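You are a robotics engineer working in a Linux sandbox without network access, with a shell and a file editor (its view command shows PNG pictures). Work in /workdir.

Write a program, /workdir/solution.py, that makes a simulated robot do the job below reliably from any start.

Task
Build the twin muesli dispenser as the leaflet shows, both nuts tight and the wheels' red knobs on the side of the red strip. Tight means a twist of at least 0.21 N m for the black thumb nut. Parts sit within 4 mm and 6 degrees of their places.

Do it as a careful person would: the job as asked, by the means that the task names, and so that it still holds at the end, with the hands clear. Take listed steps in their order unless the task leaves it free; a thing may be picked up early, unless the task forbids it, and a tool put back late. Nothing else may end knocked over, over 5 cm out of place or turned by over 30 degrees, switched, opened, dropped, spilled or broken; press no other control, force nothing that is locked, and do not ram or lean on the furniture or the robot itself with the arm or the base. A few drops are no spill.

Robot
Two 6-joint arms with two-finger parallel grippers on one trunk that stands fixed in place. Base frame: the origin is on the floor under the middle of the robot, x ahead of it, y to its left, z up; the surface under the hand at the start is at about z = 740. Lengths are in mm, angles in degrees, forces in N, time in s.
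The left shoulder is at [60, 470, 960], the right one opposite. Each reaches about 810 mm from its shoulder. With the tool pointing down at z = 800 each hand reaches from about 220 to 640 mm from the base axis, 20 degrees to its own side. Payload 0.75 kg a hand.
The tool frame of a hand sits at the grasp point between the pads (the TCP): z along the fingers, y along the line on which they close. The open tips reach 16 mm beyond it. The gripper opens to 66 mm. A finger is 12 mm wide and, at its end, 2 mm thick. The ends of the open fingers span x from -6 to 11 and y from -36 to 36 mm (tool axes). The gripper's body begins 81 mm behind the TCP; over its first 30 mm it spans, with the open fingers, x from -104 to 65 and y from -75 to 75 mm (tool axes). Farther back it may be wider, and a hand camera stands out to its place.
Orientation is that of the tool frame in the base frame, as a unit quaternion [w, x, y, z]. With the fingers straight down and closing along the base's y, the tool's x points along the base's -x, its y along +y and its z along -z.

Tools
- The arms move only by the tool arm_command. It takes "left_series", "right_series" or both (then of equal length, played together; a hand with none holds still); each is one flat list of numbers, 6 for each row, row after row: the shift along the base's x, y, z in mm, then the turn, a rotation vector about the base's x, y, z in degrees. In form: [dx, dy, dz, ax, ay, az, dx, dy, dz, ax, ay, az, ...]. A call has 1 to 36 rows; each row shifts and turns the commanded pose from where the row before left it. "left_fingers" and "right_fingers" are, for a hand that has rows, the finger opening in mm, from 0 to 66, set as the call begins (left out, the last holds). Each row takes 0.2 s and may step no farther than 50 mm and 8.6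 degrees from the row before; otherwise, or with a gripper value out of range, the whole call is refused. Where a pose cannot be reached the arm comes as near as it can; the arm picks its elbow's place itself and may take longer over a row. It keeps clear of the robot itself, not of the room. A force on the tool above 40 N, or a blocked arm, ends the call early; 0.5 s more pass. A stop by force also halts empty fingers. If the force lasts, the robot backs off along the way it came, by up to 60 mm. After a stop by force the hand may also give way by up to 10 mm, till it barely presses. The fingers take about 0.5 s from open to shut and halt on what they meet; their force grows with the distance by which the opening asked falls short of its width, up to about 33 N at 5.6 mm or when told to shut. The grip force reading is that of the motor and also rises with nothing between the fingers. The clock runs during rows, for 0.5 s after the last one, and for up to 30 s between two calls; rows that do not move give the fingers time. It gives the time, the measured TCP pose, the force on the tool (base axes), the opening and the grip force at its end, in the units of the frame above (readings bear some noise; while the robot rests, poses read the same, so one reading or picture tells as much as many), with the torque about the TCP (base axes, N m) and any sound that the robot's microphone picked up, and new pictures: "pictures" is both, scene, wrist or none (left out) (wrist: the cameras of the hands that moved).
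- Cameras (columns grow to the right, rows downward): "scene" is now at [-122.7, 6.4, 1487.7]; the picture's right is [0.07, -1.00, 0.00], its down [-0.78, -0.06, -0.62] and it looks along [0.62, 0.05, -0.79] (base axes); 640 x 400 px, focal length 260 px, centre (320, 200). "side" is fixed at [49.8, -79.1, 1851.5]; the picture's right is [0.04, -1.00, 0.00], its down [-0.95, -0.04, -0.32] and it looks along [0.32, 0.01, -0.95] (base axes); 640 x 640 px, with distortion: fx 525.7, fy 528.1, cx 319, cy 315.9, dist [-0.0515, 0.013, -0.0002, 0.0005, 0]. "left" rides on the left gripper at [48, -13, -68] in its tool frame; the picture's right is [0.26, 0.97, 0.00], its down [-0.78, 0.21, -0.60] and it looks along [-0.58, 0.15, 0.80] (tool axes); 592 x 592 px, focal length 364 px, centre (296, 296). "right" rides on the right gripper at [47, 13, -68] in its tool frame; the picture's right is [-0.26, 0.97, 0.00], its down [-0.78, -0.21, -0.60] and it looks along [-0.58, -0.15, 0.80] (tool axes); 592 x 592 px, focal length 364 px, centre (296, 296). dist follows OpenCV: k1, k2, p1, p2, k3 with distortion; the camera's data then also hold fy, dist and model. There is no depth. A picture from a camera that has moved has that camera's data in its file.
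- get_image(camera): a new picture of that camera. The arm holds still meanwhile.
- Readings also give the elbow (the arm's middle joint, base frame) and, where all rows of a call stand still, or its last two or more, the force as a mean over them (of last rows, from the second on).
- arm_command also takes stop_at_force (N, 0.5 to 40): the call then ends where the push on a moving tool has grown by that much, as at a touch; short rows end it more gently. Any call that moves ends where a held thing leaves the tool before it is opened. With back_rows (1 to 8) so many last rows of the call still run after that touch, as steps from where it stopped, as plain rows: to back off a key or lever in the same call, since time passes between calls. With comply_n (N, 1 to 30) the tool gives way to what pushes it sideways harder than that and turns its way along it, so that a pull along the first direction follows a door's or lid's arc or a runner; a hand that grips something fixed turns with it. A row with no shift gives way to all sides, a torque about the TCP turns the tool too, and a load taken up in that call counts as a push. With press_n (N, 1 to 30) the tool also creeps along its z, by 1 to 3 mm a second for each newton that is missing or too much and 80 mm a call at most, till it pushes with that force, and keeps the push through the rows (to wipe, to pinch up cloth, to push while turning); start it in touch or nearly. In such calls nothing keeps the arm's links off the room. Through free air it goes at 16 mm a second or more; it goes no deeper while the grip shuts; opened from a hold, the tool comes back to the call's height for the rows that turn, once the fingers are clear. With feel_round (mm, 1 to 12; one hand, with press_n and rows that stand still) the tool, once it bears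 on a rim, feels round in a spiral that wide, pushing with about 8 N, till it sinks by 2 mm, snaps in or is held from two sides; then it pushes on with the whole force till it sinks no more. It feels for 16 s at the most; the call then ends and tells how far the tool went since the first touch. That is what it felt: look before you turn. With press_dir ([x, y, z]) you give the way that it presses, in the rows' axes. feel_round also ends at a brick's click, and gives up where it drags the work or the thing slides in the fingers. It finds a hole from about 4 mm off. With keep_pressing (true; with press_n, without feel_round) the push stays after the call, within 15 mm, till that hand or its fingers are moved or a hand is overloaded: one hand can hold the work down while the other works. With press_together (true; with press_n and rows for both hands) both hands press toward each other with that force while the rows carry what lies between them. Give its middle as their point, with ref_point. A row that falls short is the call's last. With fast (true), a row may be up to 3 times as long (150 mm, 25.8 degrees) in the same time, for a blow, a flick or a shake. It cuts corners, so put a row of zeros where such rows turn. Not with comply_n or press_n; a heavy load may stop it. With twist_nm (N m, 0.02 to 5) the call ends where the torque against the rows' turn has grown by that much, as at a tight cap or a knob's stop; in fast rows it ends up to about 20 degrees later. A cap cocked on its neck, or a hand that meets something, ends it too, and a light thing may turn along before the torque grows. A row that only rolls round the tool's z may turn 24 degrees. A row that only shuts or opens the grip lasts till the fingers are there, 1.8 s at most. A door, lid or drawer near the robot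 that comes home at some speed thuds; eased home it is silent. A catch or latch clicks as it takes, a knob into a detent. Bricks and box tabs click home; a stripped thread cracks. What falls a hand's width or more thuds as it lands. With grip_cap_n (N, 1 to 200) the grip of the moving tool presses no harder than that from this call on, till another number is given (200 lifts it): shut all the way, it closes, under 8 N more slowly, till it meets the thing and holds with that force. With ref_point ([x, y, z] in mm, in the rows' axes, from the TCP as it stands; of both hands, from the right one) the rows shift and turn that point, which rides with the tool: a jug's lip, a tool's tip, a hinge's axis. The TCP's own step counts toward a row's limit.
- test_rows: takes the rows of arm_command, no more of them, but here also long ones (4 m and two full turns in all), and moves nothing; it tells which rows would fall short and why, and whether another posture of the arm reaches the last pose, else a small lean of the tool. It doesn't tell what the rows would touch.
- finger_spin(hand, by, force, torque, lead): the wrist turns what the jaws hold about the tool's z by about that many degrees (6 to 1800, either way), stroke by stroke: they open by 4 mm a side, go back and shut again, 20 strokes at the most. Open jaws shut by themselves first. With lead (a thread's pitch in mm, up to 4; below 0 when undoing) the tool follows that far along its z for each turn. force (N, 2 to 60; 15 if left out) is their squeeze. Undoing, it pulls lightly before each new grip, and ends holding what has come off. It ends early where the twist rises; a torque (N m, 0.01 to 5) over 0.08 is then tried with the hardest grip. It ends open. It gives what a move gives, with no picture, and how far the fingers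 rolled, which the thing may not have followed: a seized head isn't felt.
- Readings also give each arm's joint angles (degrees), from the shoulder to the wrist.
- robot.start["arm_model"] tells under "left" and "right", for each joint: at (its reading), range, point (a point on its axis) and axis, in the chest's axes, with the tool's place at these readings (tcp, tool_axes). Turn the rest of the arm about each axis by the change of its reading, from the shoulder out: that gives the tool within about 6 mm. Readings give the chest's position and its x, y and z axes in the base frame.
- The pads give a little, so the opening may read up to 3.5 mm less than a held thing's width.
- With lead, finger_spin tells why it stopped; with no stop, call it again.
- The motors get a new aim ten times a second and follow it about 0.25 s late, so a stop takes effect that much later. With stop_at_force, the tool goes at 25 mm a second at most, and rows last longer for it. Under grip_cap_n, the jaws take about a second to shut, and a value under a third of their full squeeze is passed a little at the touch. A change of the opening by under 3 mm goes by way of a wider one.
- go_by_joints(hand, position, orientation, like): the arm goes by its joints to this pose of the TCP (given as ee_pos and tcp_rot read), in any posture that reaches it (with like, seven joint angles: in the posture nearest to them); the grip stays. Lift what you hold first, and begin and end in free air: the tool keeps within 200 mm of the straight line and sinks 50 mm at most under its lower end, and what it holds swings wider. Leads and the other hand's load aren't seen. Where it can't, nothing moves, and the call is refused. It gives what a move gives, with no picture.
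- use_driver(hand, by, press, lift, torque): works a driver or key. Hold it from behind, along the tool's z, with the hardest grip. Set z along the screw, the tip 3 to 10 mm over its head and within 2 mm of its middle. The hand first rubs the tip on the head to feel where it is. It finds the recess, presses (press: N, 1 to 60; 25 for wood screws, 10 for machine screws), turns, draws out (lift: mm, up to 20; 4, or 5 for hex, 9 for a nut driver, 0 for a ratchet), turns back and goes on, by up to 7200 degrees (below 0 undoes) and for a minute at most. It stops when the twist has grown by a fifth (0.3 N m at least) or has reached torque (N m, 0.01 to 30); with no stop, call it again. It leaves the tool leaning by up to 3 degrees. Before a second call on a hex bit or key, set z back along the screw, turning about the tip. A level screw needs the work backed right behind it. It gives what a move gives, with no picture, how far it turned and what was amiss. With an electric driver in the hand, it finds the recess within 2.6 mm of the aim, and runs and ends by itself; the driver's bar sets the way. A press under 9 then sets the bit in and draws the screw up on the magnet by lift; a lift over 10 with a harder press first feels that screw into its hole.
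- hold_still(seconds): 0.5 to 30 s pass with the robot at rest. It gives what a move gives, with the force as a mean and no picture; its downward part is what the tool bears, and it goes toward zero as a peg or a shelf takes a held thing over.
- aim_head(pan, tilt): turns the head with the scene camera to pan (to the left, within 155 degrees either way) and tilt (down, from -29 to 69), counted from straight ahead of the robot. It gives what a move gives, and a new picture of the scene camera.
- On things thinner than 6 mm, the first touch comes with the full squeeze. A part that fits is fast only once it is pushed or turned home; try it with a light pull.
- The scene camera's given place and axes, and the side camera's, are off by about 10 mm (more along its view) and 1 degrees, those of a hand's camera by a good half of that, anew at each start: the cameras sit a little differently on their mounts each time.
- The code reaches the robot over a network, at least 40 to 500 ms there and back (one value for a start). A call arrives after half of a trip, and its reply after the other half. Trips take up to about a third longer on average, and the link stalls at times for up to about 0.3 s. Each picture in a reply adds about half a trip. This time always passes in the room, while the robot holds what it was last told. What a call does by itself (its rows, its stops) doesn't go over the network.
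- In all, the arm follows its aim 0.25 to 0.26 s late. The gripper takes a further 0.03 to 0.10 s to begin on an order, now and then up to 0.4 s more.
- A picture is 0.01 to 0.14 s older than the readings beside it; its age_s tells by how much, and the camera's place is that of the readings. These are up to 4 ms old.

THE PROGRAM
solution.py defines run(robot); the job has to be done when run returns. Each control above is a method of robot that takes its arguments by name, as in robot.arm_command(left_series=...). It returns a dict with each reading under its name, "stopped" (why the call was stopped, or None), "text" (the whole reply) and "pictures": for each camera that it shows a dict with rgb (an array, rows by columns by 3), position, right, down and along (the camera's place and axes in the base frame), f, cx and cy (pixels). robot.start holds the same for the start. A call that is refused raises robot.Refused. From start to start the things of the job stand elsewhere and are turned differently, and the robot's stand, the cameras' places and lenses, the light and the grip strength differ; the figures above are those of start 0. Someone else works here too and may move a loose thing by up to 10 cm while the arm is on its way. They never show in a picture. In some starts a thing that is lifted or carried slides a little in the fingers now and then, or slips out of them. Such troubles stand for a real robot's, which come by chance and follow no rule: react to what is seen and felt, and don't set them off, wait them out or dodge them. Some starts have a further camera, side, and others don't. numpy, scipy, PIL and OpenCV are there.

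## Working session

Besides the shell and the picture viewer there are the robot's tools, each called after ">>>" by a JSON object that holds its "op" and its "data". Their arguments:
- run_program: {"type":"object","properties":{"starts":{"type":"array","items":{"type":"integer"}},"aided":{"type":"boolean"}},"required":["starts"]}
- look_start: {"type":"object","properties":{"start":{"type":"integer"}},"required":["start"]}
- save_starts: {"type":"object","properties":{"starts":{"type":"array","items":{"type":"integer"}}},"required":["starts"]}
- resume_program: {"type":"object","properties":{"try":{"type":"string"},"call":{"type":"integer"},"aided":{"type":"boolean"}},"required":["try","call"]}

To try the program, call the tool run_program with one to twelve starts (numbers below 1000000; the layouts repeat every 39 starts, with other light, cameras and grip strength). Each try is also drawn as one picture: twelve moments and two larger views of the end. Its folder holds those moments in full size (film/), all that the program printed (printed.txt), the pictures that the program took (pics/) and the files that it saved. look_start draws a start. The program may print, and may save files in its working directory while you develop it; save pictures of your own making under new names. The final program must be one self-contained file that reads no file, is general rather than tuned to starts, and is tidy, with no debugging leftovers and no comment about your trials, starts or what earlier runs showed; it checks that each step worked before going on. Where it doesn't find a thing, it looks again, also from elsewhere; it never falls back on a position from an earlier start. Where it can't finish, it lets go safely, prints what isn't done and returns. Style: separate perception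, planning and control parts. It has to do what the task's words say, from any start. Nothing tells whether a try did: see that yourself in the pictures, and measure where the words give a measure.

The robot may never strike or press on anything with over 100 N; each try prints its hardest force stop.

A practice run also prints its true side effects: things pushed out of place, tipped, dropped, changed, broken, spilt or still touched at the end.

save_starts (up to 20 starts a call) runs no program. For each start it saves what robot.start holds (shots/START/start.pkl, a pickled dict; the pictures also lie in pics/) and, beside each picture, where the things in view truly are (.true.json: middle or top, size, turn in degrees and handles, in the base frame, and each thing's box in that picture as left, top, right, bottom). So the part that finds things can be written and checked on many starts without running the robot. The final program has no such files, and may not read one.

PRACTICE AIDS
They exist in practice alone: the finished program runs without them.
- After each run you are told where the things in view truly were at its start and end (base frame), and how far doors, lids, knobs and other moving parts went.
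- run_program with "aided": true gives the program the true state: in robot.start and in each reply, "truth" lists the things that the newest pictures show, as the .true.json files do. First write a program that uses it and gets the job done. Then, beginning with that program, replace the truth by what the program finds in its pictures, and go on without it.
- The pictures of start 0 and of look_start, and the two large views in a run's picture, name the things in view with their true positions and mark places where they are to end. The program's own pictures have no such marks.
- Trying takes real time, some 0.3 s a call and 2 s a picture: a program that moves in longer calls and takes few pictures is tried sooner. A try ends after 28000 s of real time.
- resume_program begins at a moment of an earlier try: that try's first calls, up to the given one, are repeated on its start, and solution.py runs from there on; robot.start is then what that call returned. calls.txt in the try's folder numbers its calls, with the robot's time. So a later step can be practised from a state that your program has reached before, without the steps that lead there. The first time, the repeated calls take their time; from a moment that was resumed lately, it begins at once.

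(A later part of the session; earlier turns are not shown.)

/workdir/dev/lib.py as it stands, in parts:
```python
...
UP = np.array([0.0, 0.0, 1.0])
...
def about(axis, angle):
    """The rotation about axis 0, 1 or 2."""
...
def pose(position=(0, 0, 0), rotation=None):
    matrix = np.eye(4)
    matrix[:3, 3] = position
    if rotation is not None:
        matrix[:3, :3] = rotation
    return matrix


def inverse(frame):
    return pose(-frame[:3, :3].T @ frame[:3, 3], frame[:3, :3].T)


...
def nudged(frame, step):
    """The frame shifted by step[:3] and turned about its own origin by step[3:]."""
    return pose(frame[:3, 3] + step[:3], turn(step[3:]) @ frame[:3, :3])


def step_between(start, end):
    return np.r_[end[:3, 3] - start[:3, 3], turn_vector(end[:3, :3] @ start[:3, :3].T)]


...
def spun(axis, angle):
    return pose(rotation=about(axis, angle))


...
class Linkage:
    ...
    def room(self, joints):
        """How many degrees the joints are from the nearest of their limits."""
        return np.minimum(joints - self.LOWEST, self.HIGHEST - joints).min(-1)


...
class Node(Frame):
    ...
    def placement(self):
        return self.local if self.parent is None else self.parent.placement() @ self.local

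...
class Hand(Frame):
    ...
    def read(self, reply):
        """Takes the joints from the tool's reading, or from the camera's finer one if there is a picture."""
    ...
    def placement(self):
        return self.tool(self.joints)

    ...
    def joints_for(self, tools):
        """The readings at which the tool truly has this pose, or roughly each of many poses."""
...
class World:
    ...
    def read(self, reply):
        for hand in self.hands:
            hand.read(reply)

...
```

```bash
cd /workdir; cp -r src src_009
cat > src/60_arm.py <<'EOF'
# ---------------------------------------------------------------------------
# Control: driving the soft joints onto their aims
# ---------------------------------------------------------------------------

class Setback(Exception):
    """Something did not go as planned."""


class Servo:
    """Learns how far each joint rests from its command: by a sag, by friction and by a wander that fades."""

    SAG = np.array([0.0, 0.18, 0.15, 0.45, 0.14, 0.0])
    FRICTION = np.array([0.11, 0.12, 0.48, 0.10, 0.14, 0.10])
    LOADED_FRICTION = np.array([0.0, 0.11, 0.0, 0.0, 0.0, 0.0])
    WANDER = np.array([0.13, 0.17, 0.28, 0.17, 0.22, 0.22])

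    def __init__(self, linkage):
        self.linkage = linkage
        self.learned = np.zeros((6, 3))
        self.covariance = np.array([np.diag([0.15, 0.05, wander]) ** 2 for wander in self.WANDER])

    def lag(self, joints, ways=0):
        loads = self.linkage.loads(joints)
        sag, friction, wander = self.learned.T
        friction = np.maximum(self.FRICTION + self.LOADED_FRICTION * np.abs(loads) + friction, 0.02)
        return self.SAG * loads + sag + wander - ways * friction

    def commands(self, start, postures):
        """The joint commands that lead through the postures, and the way that each joint moves last."""
        self.age(np.linalg.norm(np.diff([start, *postures], axis=0), axis=1).sum())
        commands, ways, reached = [], np.zeros(6), start
        for joints in postures:
            moving = np.abs(joints - reached) > 0.04
            ways, reached = np.where(moving, np.sign(joints - reached), ways), np.where(moving, joints, reached)
            commands.append(joints - self.lag(joints, ways))
        return commands, ways

    def age(self, travel):
        """With each motion the wander is partly drawn anew, and the sag changes a little."""
        kept = 0.25 + 0.35 * math.exp(-travel / 15)
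        self.learned[:, 2] *= kept
        self.covariance *= np.outer([1, 1, kept], [1, 1, kept])
        self.covariance[:, 2, 2] += (1 - kept ** 2) * self.WANDER ** 2
        self.loosen(0.005 + 0.007 * math.sqrt(travel))

    def loosen(self, sag):
        self.covariance[:, 0, 0] += sag ** 2

    def learn(self, errors, ways):
        for k in np.nonzero(ways)[0]:
            slopes = np.array([1.0, -ways[k], 1.0])
            shared = self.covariance[k] @ slopes
            gain = shared / (slopes @ shared + 0.08 ** 2)
            self.learned[k] += gain * np.clip(errors[k], -0.8, 0.8)
            self.covariance[k] -= np.outer(gain, shared)


class Arm:
    """Moves one hand. Its aims are true poses, as the world's belief has them."""

    def __init__(self, robot, world, hand):
        self.robot, self.world, self.hand, self.linkage = robot, world, hand, hand.linkage
        self.servo = Servo(hand.linkage)
        self.reply = robot.start
        self.picture = self.grip = None
        self.assume_command()

    def call(self, control, **arguments):
        """Uses one of the robot's controls and takes in its readings."""
        try:
            self.reply = getattr(self.robot, control)(**arguments)
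        except self.robot.Refused as refusal:
            raise Setback(f"the robot refused a call ({refusal})") from None
        self.world.read(self.reply)
        self.picture = (self.reply.get("pictures") or {}).get(self.hand.name)

    def assume_command(self):
        """After a motion of the robot's own, the command is only known to lie near the readings."""
        self.command = self.linkage.tool(self.hand.joints - self.servo.lag(self.hand.joints))
        self.exact = False

    def synchronise(self):
        """In free air, sets the command anew by an absolute move to where the hand is."""
        if not self.exact:
            self.assume_command()
            quaternion = np.roll(Rotation.from_matrix(self.command[:3, :3]).as_quat(), 1)
            like = np.insert(self.hand.joints * self.linkage.senses, 2, 0.0)
            self.call("go_by_joints", hand=self.hand.name, position=self.command[:3, 3].tolist(),
                      orientation=quaternion.tolist(), like=like.tolist())
            self.exact = True

    def play(self, poses, opening=None, picture=False, **options):
        """Commands one pose for each row. Gives the reason if the robot stopped early."""
        name = self.hand.name
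        if opening is not None:
            options[f"{name}_fingers"] = opening
        for first in range(0, len(poses), 36):
            path = [self.command] + poses[first:first + 36]
            rows = np.concatenate([step_between(a, b) for a, b in zip(path, path[1:])]).round(5)
            pictures = "wrist" if picture and first + 36 >= len(poses) else "none"
            self.call("arm_command", **{f"{name}_series": rows.tolist()}, pictures=pictures, **options)
            self.command = path[-1]
            if self.reply["stopped"]:
                self.assume_command()
                return self.reply["stopped"]
        return None

    def paced(self, waypoints, pace):
        """Postures along the waypoints, so many mm a row at most, easing in and out."""
        path = [self.hand.joints]
        for joints in waypoints:
            path += list(np.linspace(path[-1], joints, math.ceil(np.abs(joints - path[-1]).max() / 3) + 2)[1:])
        tools = [self.linkage.tool(joints) for joints in path]
        steps = np.array([step_between(a, b) for a, b in zip(tools, tools[1:])])
        turning = np.maximum(np.linalg.norm(steps[:, 3:], axis=1), np.abs(np.diff(path, axis=0)).max(1))
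        rows = np.maximum(np.linalg.norm(steps[:, :3], axis=1) / pace, turning / min(7.0, pace / 3))
        marks = np.r_[0, np.cumsum(rows + 1e-9)]
        for count in itertools.count(1):
            speeds = np.minimum(np.arange(1, count + 1), np.arange(count, 0, -1)) * max(0.34, 5 / pace)
            covered = np.cumsum(np.minimum(speeds, 1))
            if covered[-1] >= marks[-1]:
                reached = covered / covered[-1] * marks[-1]
                return list(np.transpose([np.interp(reached, marks, column) for column in np.transpose(path)]))

    def follow(self, waypoints, pace, opening=None, picture=False, free=True):
        """Moves through postures. In free air it learns from where it ends, and leaves the joints at ease."""
        aim = waypoints[-1]
        commands, ways = self.servo.commands(self.hand.joints, self.paced(waypoints, pace))
        commands += commands[-1:] * 2 + [aim - self.servo.lag(aim)]
        stopped = self.play([self.linkage.tool(joints) for joints in commands], opening, picture)
        if stopped:
            raise Setback(f"the {self.hand.name} arm was stopped ({stopped})")
        if self.grip and not self.holds(self.grip):
            raise Setback(f"the {self.hand.name} hand has lost its load")
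        if free:
            if np.linalg.norm(step_between(self.hand.tool(aim), self.hand.placement())[:3]) > 18:
                self.assume_command()
                raise Setback(f"the {self.hand.name} arm fell short of its aim")
            self.servo.learn(self.hand.joints - aim, ways)

    def postures(self, tools):
        """Postures along straight lines through some tool poses."""
        postures = []
        for start, end in zip([self.hand.placement(), *tools], tools):
            step = step_between(start, end)
            shares = np.linspace(0, 1, math.ceil(np.linalg.norm(step) / 8) + 2)[1:]
            postures += [self.hand.joints_for(nudged(start, share * step)) for share in shares]
        if min(map(self.linkage.room, postures)) < min(-7, self.linkage.room(self.hand.joints) - 1):
            raise Setback(f"the {self.hand.name} arm cannot reach its aim")
        return postures

    def line(self, tool, pace, picture=True, free=True):
        self.follow(self.postures([tool]), pace, None, picture, free)

    def arc(self, axis, angle):
        """Tool poses along a turn about a frame's z axis."""
        tool = inverse(axis) @ self.hand.placement()
        return [axis @ spun(2, part) @ tool for part in np.linspace(0, angle, math.ceil(abs(angle) / 8) + 1)[1:]]

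    def screw(self, axis, angle, pace, twist):
        """Turns clockwise down a thread, so many degrees a row, till the twist has grown by so much."""
        tool = inverse(axis) @ self.hand.placement()
        postures = [self.hand.joints_for(axis @ pose(-THREAD_PITCH * part / 360 * UP, about(2, -part)) @ tool)
                    for part in np.linspace(0, angle, math.ceil(angle / pace) + 1)[1:]]
        commands = self.servo.commands(self.hand.joints, postures)[0]
        return self.play([self.linkage.tool(joints) for joints in commands], picture=True, twist_nm=twist)

    def twist(self, readings=1):
        """The torque against a clockwise turn, as the wrist's last motor feels it."""
        torques = [self.reply[f"{self.hand.name}_ft_torque"]]
        for _ in range(readings - 1):
            self.play([self.command])
            torques.append(self.reply[f"{self.hand.name}_ft_torque"])
        return -np.mean(torques, 0) @ self.linkage.tool(self.hand.joints)[:3, 2]

    def set_fingers(self, opening, picture=False):
        self.play([self.command] * 4, opening, picture)

    def holds(self, grip):
        return max(grip.width - 5.5, 0.8) < self.hand.opening < grip.width + 3

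    def look(self, *focus):
        """Measures things in the newest picture of this hand. Gives those seen."""
        if self.picture is None:
            self.play([self.command], picture=True)
        picture, self.picture = self.picture, None
        return self.world.look(self.hand, picture, focus)


EOF
grep -v "joints allow" runs/009_start*/log.txt | grep "\*hop" | grep -o "op [0-9.]* " | awk '$2>1.0||$2<0.45' | sort | uniq -c | head -30;  grep -v "joints allow" runs/009_start22/log.txt | sed -n '150,260p' | cut -c1-260
```

```text
      9 op 4.1 
      3 op 4.2 
[158 548s] PICK chamber left [390.8 304.5 777.1] tilt 10 drop 0.0 q [-23.3   8.6 119.6  -7.5  41.6  53.9]
[159 552s]  look l bas 0.85/221/0 cha 0.82/359/1 hop 0.63/170/2 yok 0.53/166/7 hop 0.67/172/1 cha 0.77/222/0  togo[  2.6  -5.  -27.1  -0.2   0.   -0.1] F[-0.  0. -0.] op 65.9 unsure ['wheel'] 0.5s
[160 554s]  look l bas 0.85/201/1 cha 0.81/341/1 cha 0.77/233/0 yok 0.59/128/6 hop 0.62/94/1 hop 0.76/58/0  togo[-0.2  0.4 -0.7  0.2  0.2 -0.2] F[ 0. -1.  0.] op 65.9 unsure ['wheel'] 0.6s
[162 559s]  look l *cha 0.81/326/0 bas 0.78/141/1 hop 0.60/196/3 yok 0.55/167/7 hop 0.69/174/1 cha 0.80/223/0  inhand[ 0.4 -0.   0.7  0.1  0.3  0.1] true dz 1 tilt 0 F[-2.  2. -2.] op 55.1 unsure ['wheel'] 0.9s
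[162 559s] PLACE chamber [407.1  16.3 831.6]  cost 0.4
[163 567s]  look l *cha 0.81/326/0 bas 0.80/44/2 yok 0.78/132/13 cup 0.68/38/3 hop 0.56/143/2 cha 0.79/47/1  off[ 0.6  1.1 32.2  0.1  0.2  0.2] inhand[ 0.4 -0.   0.8  0.1  0.3  0.2] true dz -1 tilt 1 F[ 4. -6.  1.] op 55.1 unsure ['wheel'] 0.7s
[164 570s]  look l *cha 0.80/326/0 bas 0.82/52/1 yok 0.82/135/4 cup 0.73/60/2 hop 0.65/99/1 cha 0.80/37/0  off[ 0.1  0.  19.1 -0.   0.3 -0.4] inhand[ 0.4 -0.   0.9  0.1  0.3  0.2] true dz -1 tilt 1 F[-0. -0. -2.] op 55.1 unsure ['wheel'] 0.9s
[165 572s]  look l *cha 0.81/326/0 bas 0.81/55/0 yok 0.82/136/4 cup 0.72/62/1 hop 0.71/85/0 cha 0.80/36/0  off[ 0.1 -0.9 17.1 -0.3 -0.  -0. ] inhand[ 0.4 -0.   0.9  0.1  0.3  0.2] true dz -1 tilt 1 F[ 6. -8.  1.] op 55.1 unsure ['wheel'] 0.9s
[166 575s]  look l *cha 0.80/326/0 bas 0.81/53/0 yok 0.83/135/1 cup 0.73/64/1 hop 0.69/92/0 cha 0.80/35/0  off[-0.   0.9 16.   0.1  0.   0.2] inhand[ 0.4 -0.   0.9  0.1  0.3  0.2] true dz -1 tilt 1 F[ 2. -4.  0.] op 55.1 unsure ['wheel'] 1.3s
[167 578s]  look l *cha 0.80/326/0 bas 0.79/59/0 yok 0.83/140/3 cup 0.73/63/0 hop 0.64/83/0 cha 0.85/32/0  off[-0.8 -0.5 14.6  0.1  0.1 -0.1] inhand[ 0.4 -0.   0.9  0.1  0.3  0.2] true dz -0 tilt 1 F[-2.  3. -2.] op 55.1 unsure ['wheel'] 0.8s
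[168 580s]  look l *cha 0.81/326/0 bas 0.81/54/0 yok 0.82/137/2 cup 0.71/64/0 hop 0.66/83/0 cha 0.82/35/0  off[ 0.  -0.4 15.  -0.1 -0.2  0. ] inhand[ 0.4 -0.   0.9  0.1  0.3  0.2] true dz -1 tilt 1 F[ 0.  1. -1.] op 55.1 unsure ['wheel'] 0.8s
[169 583s]  look l *cha 0.80/324/2 bas 0.81/54/1 yok 0.75/133/4 cup 0.70/63/1 hop 0.67/76/0 cha 0.81/37/1  off[ 0.7 -2.4 12.8 -0.5 -0.1 -0.1] inhand[ 0.4 -0.   0.9  0.1  0.6  0.2] true dz -0 tilt 1 F[ 4. -6.  6.] op 55.1 unsure ['wheel'] 0.9s
[170 585s]  look l *cha 0.81/325/0 bas 0.80/52/1 yok 0.83/135/1 cup 0.73/65/0 hop 0.62/122/0 cha 0.78/39/0  off[-0.8  0.4 21.3  0.1  0.2  0.1] inhand[ 0.4 -0.   0.9  0.1  0.7  0.2] true dz -1 tilt 1 F[-4.  6. -3.] op 55.1 unsure ['wheel'] 0.5s
[171 588s]  look l *cha 0.80/325/0 bas 0.81/48/1 yok 0.81/134/2 cup 0.76/62/1 hop 0.67/92/0 cha 0.80/36/0  off[-0.   0.4 15.4 -0.  -0.1 -0.1] inhand[ 0.4 -0.   0.9  0.1  0.7  0.2] true dz -0 tilt 1 F[ 3. -4. -0.] op 55.1 unsure ['wheel'] 0.6s
[172 591s]  look l *cha 0.80/325/0 bas 0.84/60/0 yok 0.82/128/2 cup 0.74/69/0 hop 0.71/71/0 cha 0.78/28/0  off[-0.3 -0.   6.8 -0.1 -0.   0. ] inhand[ 0.4 -0.   0.9  0.1  0.7  0.2] true dz -0 tilt 1 F[ 3. -5. -0.] op 55.1 unsure ['wheel'] 0.6s
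[173 593s]  look l *cha 0.80/323/0 bas 0.82/57/1 yok 0.77/124/13 cup 0.75/71/0 hop 0.72/63/0 cha 0.81/29/1  off[ 0.3 -0.2  1.   0.1 -0.1  0.1] inhand[ 0.4 -0.   0.9  0.1  0.7  0.2] true dz -1 tilt 1 F[ 3. -5.  4.] op 55.1 unsure ['wheel'] 0.5s
[175 598s]  look l bas 0.84/65/1 cha 0.88/353/2 yok 0.80/200/1 cup 0.70/76/0 hop 0.54/172/0 cha 0.84/50/0  F[ 3. -4. -0.] op 65.8 unsure ['wheel'] 0.7s
[175 598s] PLACED chamber [ 0.1 -0.3  0.7  0.2  1.1  0.1]
[177 608s]  look r bas 0.88/224/7 cha 0.93/301/5 yok 0.91/97/1 hop 0.81/160/2 whe 0.63/95/0 lid 0.88/87/0  F[-9. -5. -0.] op 65.7 unsure ['wheel'] 1.2s
[177 608s] PICK chamber right [ 547.6 -141.6  777.2] tilt -0 drop 0.0 q [ 34.1  57.9  31.7   0.9  87.2 -69.9]
[178 612s]  look r cha 0.88/329/6 bas 0.84/199/4 cup 0.64/96/3 hop 0.82/138/1  togo[  1.    1.  -22.2   0.1  -0.3  -0. ] F[-1. -1. -2.] op 65.7 unsure ['wheel'] 1.5s
[179 616s]  look r cha 0.85/323/2 bas 0.82/185/2 cup 0.64/92/4 pil 0.98/37/1 hop 0.97/23/0  togo[ 1.3  1.4  2.7  0.3 -0.5 -0.1] F[-0.  1. -2.] op 65.7 unsure ['wheel'] 1.3s
[180 619s]  look r cha 0.85/326/5 bas 0.83/179/1 cup 0.64/89/2 hop 0.84/91/0  togo[-1.3 -0.  -4.4 -0.3  0.5 -0.1] F[6. 4. 0.] op 65.7 unsure ['wheel'] 1.3s
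[181 622s]  look r cha 0.83/324/1 bas 0.84/179/2 cup 0.63/88/2 pil 0.99/39/0 hop 0.96/47/0  togo[-0.5  0.7 -0.2  0.   0.1 -0.1] F[1. 1. 1.] op 65.7 unsure ['wheel'] 0.7s
[183 626s]  look r *cha 0.79/308/2 bas 0.85/152/3 hop 0.82/142/1 pil 0.99/53/0  inhand[-0.8 -0.1  0.4 -0.1  0.  -0. ] true dz -0 tilt 0 F[3. 2. 0.] op 55.0 unsure ['wheel'] 1.4s
[183 626s] PLACE chamber [410.6 -83.3 831.9]  cost 1.8
[184 634s]  look r *cha 0.86/308/1 bas 0.81/102/1 yok 0.88/140/6 cup 0.65/43/1  off[ 0.5 -0.7 28.5 -0.2  0.3 -0.2] inhand[-0.8 -0.1  0.4  0.  -0.   0. ] true dz 1 tilt 1 F[2. 2. 0.] op 55.0 unsure ['wheel'] 1.0s
[185 637s]  look r *cha 0.85/309/0 bas 0.82/104/1 yok 0.91/124/2 cup 0.64/46/0  off[ 0.2  1.  19.5 -0.  -0.  -0. ] inhand[-0.8 -0.1  0.5  0.1 -0.   0.1] true dz 1 tilt 1 F[3. 4. 2.] op 55.0 unsure ['wheel'] 1.0s
[186 640s]  look r *cha 0.85/309/0 bas 0.81/103/1 yok 0.94/123/2 cup 0.66/47/0  off[ 0.3 -0.3 15.9 -0.2 -0.1  0.1] inhand[-0.8 -0.1  0.5  0.1 -0.1  0.1] true dz 0 tilt 1 F[-3. -3. -2.] op 55.0 unsure ['wheel'] 0.7s
[187 643s]  look r *cha 0.85/309/0 bas 0.81/106/1 yok 0.93/105/2 cup 0.70/44/1  off[ 0.   0.1  3.6 -0.1  0.   0.2] inhand[-0.8 -0.1  0.5  0.1 -0.1  0.1] true dz 0 tilt 1 F[ 1.  2. -1.] op 55.0 unsure ['wheel'] 0.3s
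[188 645s]  look r *cha 0.85/308/4 bas 0.81/101/1 yok 0.82/123/2 cup 0.69/43/0  off[ 0.9  0.6 -0.2  0.   0.2 -0.1] inhand[-0.8 -0.1  0.5  0.1  0.3  0.1] true dz 0 tilt 1 F[0. 1. 2.] op 55.0 unsure ['wheel'] 0.5s
[190 650s]  look r bas 0.81/94/0 yok 0.71/164/2 cha 0.90/316/0 cha 0.87/158/3 hop 0.76/128/1  F[3. 3. 1.] op 66.3 unsure ['wheel'] 1.5s
[190 650s] PLACED chamber [ 0.7  0.3 -0.1 -0.2  1.  -0.1]
[192 662s]  look l hop 0.53/144/9 whe 0.68/129/11  F[-3.  0. -1.] op 45.9 unsure ['wheel'] 0.8s
[192 662s] PICK wheel left [537.3 447.1 758.2] tilt -15 drop 0 q [  1.3  46.9  64.1 -11.5  73.1  30.9]
[193 665s]  look l whe 0.69/118/5  togo[ -4.6  -7.1 -26.3   0.1   0.3  -0.2] F[ 7.  0. -1.] op 45.9 unsure ['wheel'] 0.6s
[194 668s]  look l whe 0.63/116/7  togo[ 0.7  0.6 -1.   0.2  0.  -0.1] F[-2. -0. -0.] op 45.9 unsure ['wheel'] 0.4s
[195 669s]  look l whe 0.64/114/4  togo[ 0.6  0.5 -0.4  0.3 -0.1  0.2] F[-6. -0. -1.] op 45.9 unsure ['wheel'] 0.3s
[197 673s]  look l *whe 0.70/94/2 hop 0.62/108/14  inhand[ 0.1 -0.1  0.8 -0.6  1.4  0.6] true dz -1 tilt 0 F[ 3.  0. -2.] op 28.4 unsure ['wheel'] 1.3s
[197 673s] PLACE wheel [407.1  16.3 871.9]  cost 2.2
[198 683s]  look l *whe 0.64/94/0 bas 0.76/38/1 yok 0.69/18/4 cha 0.84/121/1 cha 0.87/25/1  off[-1.6  0.3 72.8  0.5 -0.   0.1] inhand[ 0.1 -0.1  0.8 -0.5  1.5  0.6] true dz -1 tilt 29 F[-2.  2. -2.] op 28.4 unsure ['wheel'] 0.5s
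[199 685s]  look l *whe 0.64/94/0 bas 0.73/32/1 yok 0.81/19/1 cha 0.86/120/1 cha 0.87/31/0  off[ 1.  -0.9 63.4 -0.  -0.  -0.1] inhand[ 0.1 -0.1  0.8 -0.5  1.6  0.6] true dz -0 tilt 30 F[ 4. -6.  0.] op 28.4 unsure ['wheel'] 0.6s
[200 687s]  look l *whe 0.64/94/0 bas 0.72/34/1 yok 0.75/19/0 cha 0.83/46/2  off[-0.   0.3 62.5 -0.5 -0.3  0. ] inhand[ 0.1 -0.1  0.8 -0.5  1.6  0.6] true dz -0 tilt 30 F[ 2. -1. -1.] op 28.4 unsure ['wheel'] 0.5s
[201 690s]  look l *whe 0.65/94/0 bas 0.63/40/1 yok 0.83/18/0 cha 0.84/45/2  off[-0.1  1.1 48.9 -0.   0.   0.1] inhand[ 0.1 -0.1  0.8 -0.5  1.6  0.5] true dz -1 tilt 29 F[-2.  1. -0.] op 28.4 unsure ['wheel'] 0.5s
[202 694s]  look l *whe 0.66/62/2 yok 0.90/12/0 cha 0.67/89/3  off[ 1.1  0.   1.  -0.3 -0.2  0.4] inhand[ 0.1 -0.1  0.9 -0.7  1.7  0.6] true dz -1 tilt 29 F[-2.  2. -0.] op 28.4 unsure ['wheel'] 0.6s
[204 698s]  look l bas 0.65/49/4 yok 0.82/18/0 cha 0.83/144/2 whe 0.82/86/2  F[-1.  1. -1.] op 46.6 unsure ['wheel'] 0.7s
[204 698s] PLACED wheel [  1.3  -0.5   0.5 -29.8  -1.4  -0.1]
[206 712s]  look r whe 0.78/165/1  F[-2. -0. -1.] op 46.0  0.8s
[206 712s] PICK wheel right [ 584.9 -491.6  758.4] tilt 20 drop 0 q [  9.   31.8  92.8 -22.6  46.   79.8]
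[207 715s]  look r whe 0.73/142/1  togo[  6.1  -5.3 -26.2   0.    0.1   0.1] F[-4. -1.  0.] op 46.0  0.4s
[208 717s]  look r whe 0.75/134/0  togo[ 0.9 -0.4  0.7  0.  -0.  -0. ] F[-3. -1. -1.] op 46.0  0.3s
[209 719s]  look r whe 0.74/135/1  togo[-0.6 -0.1 -0.2  0.1  0.   0.3] F[-4. -0. -1.] op 46.0  0.2s
[211 723s]  look r *whe 0.72/93/1  inhand[ 0.4 -0.1  0.6  0.8  0.1 -0.5] true dz -0 tilt 0 F[ 5.  1. -1.] op 28.0  0.5s
[211 723s] PLACE wheel [411.1 -82.8 871.7]  cost 1.1
[212 730s]  look r *whe 0.66/92/1 bas 0.76/115/1 yok 0.89/147/2 cha 0.90/150/2 hop 0.67/116/0  off[-0.  -0.2 73.4 -0.6  0.4  0.1] inhand[ 0.4 -0.1  0.6  1.   0.3 -0.4] true dz -0 tilt 1 F[ 2.  3. -1.] op 28.0  0.4s
[213 732s]  look r *whe 0.68/92/0 bas 0.78/129/1 yok 0.89/148/1 cha 0.91/118/1 hop 0.65/74/0  off[-0.3 -0.9 62.9 -0.3  0.1 -0.2] inhand[ 0.4 -0.1  0.6  1.1  0.4 -0.5] true dz -1 tilt 1 F[ 1.  1. -1.] op 28.0  0.3s
[214 734s]  look r *whe 0.68/92/0 bas 0.77/134/1 yok 0.87/150/1 cha 0.92/102/0 hop 0.66/52/0  off[-0.6 -0.9 58.8 -0.2  0.1 -0.1] inhand[ 0.4 -0.1  0.6  1.1  0.4 -0.5] true dz -0 tilt 1 F[-1. -1. -2.] op 28.0  0.3s
[215 736s]  look r *whe 0.68/92/0 bas 0.77/135/3 yok 0.88/149/4 cha 0.92/102/1 hop 0.67/61/0  off[ 0.2  0.2 58.6  0.  -0.  -0. ] inhand[ 0.4 -0.1  0.6  1.1  0.5 -0.5] true dz -0 tilt 2 F[2. 3. 0.] op 28.0  0.3s
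[216 738s]  look r *whe 0.71/92/0 bas 0.77/148/0 yok 0.88/146/1 cha 0.96/78/1  off[-0.1 -0.1 48.4 -0.   0.1 -0. ] inhand[ 0.4 -0.1  0.6  1.2  0.5 -0.5] true dz -0 tilt 2 F[-2. -2. -1.] op 28.0  0.3s
[217 742s]  look r *whe 0.81/51/0 bas 0.80/225/1 cha 0.86/148/0 yok 0.90/103/4  off[ 1.3  0.7  0.5  0.2 -0.3  0. ] inhand[ 0.3 -0.1  0.6  1.1  0.6 -0.6] true dz -0 tilt 2 F[ 0. -0.  1.] op 28.0  0.4s
[219 746s]  look r bas 0.81/229/0 yok 0.85/117/0 cha 0.90/257/1 cup 0.82/90/1 whe 0.72/99/2  F[-1. -0. -1.] op 46.3  0.5s
[219 746s] PLACED wheel [ 1.3  0.2  1.   0.5 -0.4 -0.1]
[221 755s]  look l hop 0.61/363/1  F[ 2. -0.  0.] op 26.3  0.3s
[221 755s] PICK hopper left [524.8 323.6 794.2] tilt 20 drop 0.0 q [-10.8  16.9 100.9  -7.2  39.8  25.6]
[222 758s]  look l hop 0.54/258/3  togo[  7.9  -3.6 -26.3  -0.1   0.3   0. ] F[-2.  0. -2.] op 26.3  0.2s
[223 760s]  look l   togo[ 0.2 -0.   0.   0.2 -0.3 -0.2] F[-3.  0. -2.] op 26.3  0.3s
[225 764s]  look l *hop 0.53/197/4  inhand[-0.   0.8 -0.   0.1 -0.  -0.5] true dz -1 tilt 0 F[ 6. -2. -1.] op 4.2  1.3s
[225 764s] PLACE hopper [407.   16.5 897.8]  cost 0.7
[226 771s]  look l *hop 0.46/198/0 cha 0.76/205/0 whe 0.60/95/1 cha 0.76/51/3  off[-2.5  1.6 25.8  0.5  0.   0.2] inhand[-0.1  0.8 -0.   0.1 -0.  -0.4] true dz -1 tilt 1 F[-5.  5. -5.] op 4.2  1.4s
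[227 774s]  look l *hop 0.47/198/0 cha 0.76/209/0 whe 0.66/91/0 cha 0.69/30/0  off[ 0.1 -1.1 16.8 -0.2 -0.3 -0.4] inhand[-0.   0.8 -0.1  0.   0.  -0.4] true dz -1 tilt 0 F[-1. -1. -2.] op 4.2  1.2s
[228 777s]  look l cha 0.75/198/0 whe 0.71/91/0 cha 0.73/16/0  off[ 0.3  1.7 10.2  0.3  0.2  0.1] inhand[-0.   0.8 -0.1  0.   0.  -0.4] true dz 0 tilt 1 F[-3.  3. -5.] op 4.2  1.3s
[229 780s]  look l cha 0.75/206/3 whe 0.67/94/1 cha 0.74/14/0 nut 0.61/17/0  off[ 0.9 -0.5 11.3 -0.1  0.1  0. ] inhand[-0.   0.8 -0.1  0.   0.  -0.4] true dz 0 tilt 0 F[ 6. -8.  2.] op 4.2  1.8s
[230 784s]  look l cha 0.74/202/1 whe 0.67/91/0 cha 0.67/17/0  off[ 0.7  0.6 10.4  0.1  0.   0.1] inhand[-0.   0.8 -0.1  0.   0.  -0.4] true dz -0 tilt 0 F[ 2. -2. -1.] op 4.2  1.4s
[231 787s]  look l cha 0.76/202/0 whe 0.68/91/0 cha 0.79/17/0  off[-0.3 -1.  10.7 -0.1 -0.   0. ] inhand[-0.   0.8 -0.1  0.   0.  -0.4] true dz -0 tilt 0 F[ 4. -5.  1.] op 4.2  1.2s
[232 789s]  look l cha 0.74/202/1 whe 0.71/90/0 cha 0.75/17/0  off[-0.4  0.9 10.6  0.1  0.1 -0.1] inhand[-0.   0.8 -0.1  0.   0.  -0.4] true dz -0 tilt 0 F[-2.  2. -4.] op 4.2  1.2s
[233 793s]  look l cha 0.72/190/1 whe 0.76/90/0 cha 0.82/16/0 whe 0.51/33/1  off[ 0.2  0.3  2.6 -0.2 -0.1  0.1] inhand[-0.   0.8 -0.1  0.   0.  -0.4] true dz -0 tilt 0 F[-4.  6. -4.] op 4.2  1.4s
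[234 796s]  look l cha 0.70/186/3 whe 0.75/89/1 cha 0.55/24/1  off[ 1.9 -0.6  0.1 -0.3 -0.4  0.2] inhand[-0.   0.8 -0.1  0.   0.  -0.4] true dz 0 tilt 0 F[ 4. -5.  2.] op 4.2  1.7s
[236 801s]  look l hop 0.65/341/3 bas 0.63/49/0 yok 0.86/16/1 cha 0.75/234/1 hop 0.51/111/0  F[ 7. -7.  4.] op 26.2  1.2s
[236 801s] PLACED hopper [ 0.7 -0.5  0.5 -0.2 -0.1 -0. ]
[238 811s]  look r hop 0.68/355/1  F[ 4.  2. -0.] op 26.3  0.3s
[238 811s] PICK hopper right [ 551.9 -247.5  794.2] tilt 10 drop 0.0 q [ 17.6  36.   66.6   6.4  66.  -29.1]
[239 814s]  look r hop 0.64/321/0  togo[  4.5   3.8 -27.3  -0.1  -0.1   0.3] F[-4. -2. -1.] op 26.3  0.1s
[240 816s]  look r hop 0.58/284/1  togo[ 1.   0.6  2.9  0.3 -0.4 -0. ] F[-0. -0. -1.] op 26.3  0.2s
[241 818s]  look r hop 0.64/254/4  togo[-1.4 -0.3 -1.4 -0.   0.4 -0.1] F[-0.  0. -0.] op 26.3  0.1s
[242 819s]  look r hop 0.60/279/1  togo[ 0.7 -0.1  0.8  0.1 -0.2  0.1] F[ 2.  2. -0.] op 26.3  0.1s
[244 823s]  look r *hop 0.65/226/3  inhand[-0.4 -0.9 -0.8  0.  -0.2  0.2] true dz -1 tilt 0 F[ 2.  1. -1.] op 4.1  0.5s
[244 823s] PLACE hopper [410.8 -82.5 897.9]  cost 0.2
[245 828s]  look r *hop 0.59/224/1 bas 0.86/24/0 yok 0.76/69/0 cha 0.68/115/1 cha 0.58/125/0  off[-0.9  0.8 29.2  0.1 -0.1  0. ] inhand[-0.4 -0.9 -0.7  0.1 -0.2  0.2] true dz -0 tilt 0 F[-5. -4. -4.] op 4.1  1.0s
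[246 831s]  look r *hop 0.61/224/0 bas 0.94/22/0 yok 0.72/62/1 cha 0.61/128/1  off[ 0.4 -0.4 16.  -0.   0.  -0.2] inhand[-0.5 -0.9 -0.7  0.1 -0.2  0.1] true dz 0 tilt 0 F[ 1.  0. -2.] op 4.1  0.4s
[247 834s]  look r *hop 0.60/224/0 bas 0.75/24/0 yok 0.79/58/1 cha 0.60/121/2  off[ 1.2  0.  10.6  0.  -0.1 -0.1] inhand[-0.5 -0.9 -0.7  0.2 -0.2  0.1] true dz -0 tilt 0 F[-1. -0. -2.] op 4.1  0.9s
[248 836s]  look r *hop 0.60/224/0 yok 0.76/66/1 cha 0.64/124/1 hop 0.51/123/0  off[-0.5 -1.  13.2 -0.1  0.1  0.2] inhand[-0.5 -0.9 -0.6  0.2 -0.2  0.1] true dz -0 tilt 0 F[-4. -4. -4.] op 4.1  0.8s
[249 839s]  look r *hop 0.59/225/0 bas 0.68/24/0 yok 0.76/57/0 cha 0.61/118/0  off[ 1.3  0.5  8.5 -0.1 -0.1 -0.3] inhand[-0.5 -0.9 -0.6  0.2 -0.2  0.1] true dz -0 tilt 0 F[5. 5. 1.] op 4.1  1.4s
[250 842s]  look r *hop 0.60/225/0 yok 0.74/64/2 cha 0.63/118/0 whe 0.58/54/0  off[-0.1 -0.3  8.8 -0.1  0.1 -0.2] inhand[-0.5 -0.9 -0.6  0.1 -0.2  0.1] true dz -1 tilt 0 F[ 0.  0. -2.] op 4.1  0.9s
[251 845s]  look r *hop 0.62/225/0 yok 0.72/62/0 cha 0.66/114/0 hop 0.50/115/0  off[ 0.6 -0.   3.   0.1 -0.2 -0.1] inhand[-0.5 -0.9 -0.6  0.1 -0.2  0.1] true dz 0 tilt 0 F[ 2.  1. -1.] op 4.1  0.5s
[252 847s]  look r *hop 0.64/225/0 yok 0.75/63/1 cha 0.68/115/1 whe 0.58/47/0  off[-0.1  0.6  0.3  0.2 -0.   0. ] inhand[-0.5 -0.9 -0.6  0.1 -0.2  0.1] true dz -0 tilt 0 F[2. 1. 0.] op 4.1  0.7s
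[254 852s]  look r hop 0.72/369/1 bas 0.70/52/3 yok 0.70/101/0 hop 0.52/235/1  F[-2. -3. -2.] op 25.6  0.9s
[254 852s] PLACED hopper [-0.1  0.3  0.3  0.  -0.   0. ]
[256 862s]  look l bas 0.81/140/2 lid 0.82/172/3 whe 0.52/48/0 hop 0.89/55/3 lid 0.74/58/2  F[ 0.  0. -0.] op 42.1  0.5s
[256 862s] PICK lid left [406.7 489.5 755.9] tilt 20 drop 0.0 q [ 16.4  16.7 119.9 -24.2  46.4 116.9]
[257 865s]  look l bas 0.80/135/1 lid 0.84/157/3 whe 0.56/52/0 yok 0.71/40/0 lid 0.69/56/0  togo[  2.2  -9.9 -25.8   0.   -0.1  -0. ] F[-1. -1. -1.] op 42.1  0.4s
[258 868s]  look l bas 0.80/129/1 lid 0.78/145/1 yok 0.54/45/1 whe 0.50/54/0 lid 0.73/56/0  togo[ 0.1  0.9 -0.4  0.1  0.3  0.2] F[-1. -0. -0.] op 42.1  0.6s
[260 872s]  look l *lid 0.82/119/1 bas 0.82/50/0 hop 0.93/16/1 cha 0.80/31/0  inhand[ 0.9 -0.1  0.3  0.2 -0.2 -0.2] true dz 0 tilt 0 F[ 0. -0. -3.] op 20.3  0.6s
[260 872s] PLACE lid [407.4  16.1 997.9]  cost 1.3
[261 880s]  look l *lid 0.77/119/1 hop 0.58/86/1 hop 0.79/57/1 bas 0.70/34/0  off[-1.4 -0.6 23.3  0.1 -0.   0.1] inhand[ 1.  -0.1  0.2  0.2 -0.3 -0.2] true dz -0 tilt 1 F[ 5. -6.  1.] op 20.3  0.5s
[262 882s]  look l *lid 0.76/119/0 hop 0.55/85/0 bas 0.79/37/0 hop 0.78/55/0  off[ 0.9  2.3 21.9 -0.4 -0.3  0.3] inhand[ 1.  -0.1  0.2  0.3 -0.3 -0.2] true dz 0 tilt 0 F[-1. -0. -1.] op 20.3  0.4s
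[263 885s]  look l *lid 0.75/119/0 hop 0.53/80/0 bas 0.66/38/0 hop 0.71/65/1  off[-0.2  1.  12.3  0.1 -0.1  0.2] inhand[ 1.  -0.1  0.3  0.3 -0.4 -0.2] true dz -0 tilt 1 F[-1.  2. -2.] op 20.3  0.2s
[264 886s]  look l *lid 0.75/119/0 hop 0.54/93/3 bas 0.71/36/0 hop 0.73/64/0  off[ 0.4 -0.3 13.  -0.2 -0.3  0.2] inhand[ 1.  -0.1  0.3  0.3 -0.4 -0.2] true dz 0 tilt 0 F[ 4. -7.  3.] op 20.3  0.2s
[265 889s]  look l *lid 0.74/119/0 hop 0.54/86/11 bas 0.68/34/0 hop 0.70/75/1  off[-0.3  0.3  1.   0.1  0.2 -0.3] inhand[ 1.  -0.1  0.3  0.3 -0.4 -0.2] true dz 0 tilt 1 F[-3.  5. -4.] op 20.3  0.4s
[266 891s]  look l *lid 0.77/119/0 hop 0.55/98/1 bas 0.67/36/0 hop 0.68/75/3  off[ 0.2 -0.6  0.  -0.3 -0.1 -0.3] inhand[ 1.  -0.1  0.3  0.3 -0.4 -0.2] true dz 0 tilt 0 F[ 2. -4.  1.] op 20.3  0.4s
[268 895s]  look l hop 0.53/124/2 hop 0.66/205/1 bas 0.75/80/0 yok 0.73/65/0 lid 0.79/170/1 lid 0.55/27/0  F[ 4. -8.  5.] op 42.4  0.5s
[268 895s] PLACED lid [ 0.  -0.4  0.2  0.1  0.2 -0.3]
```

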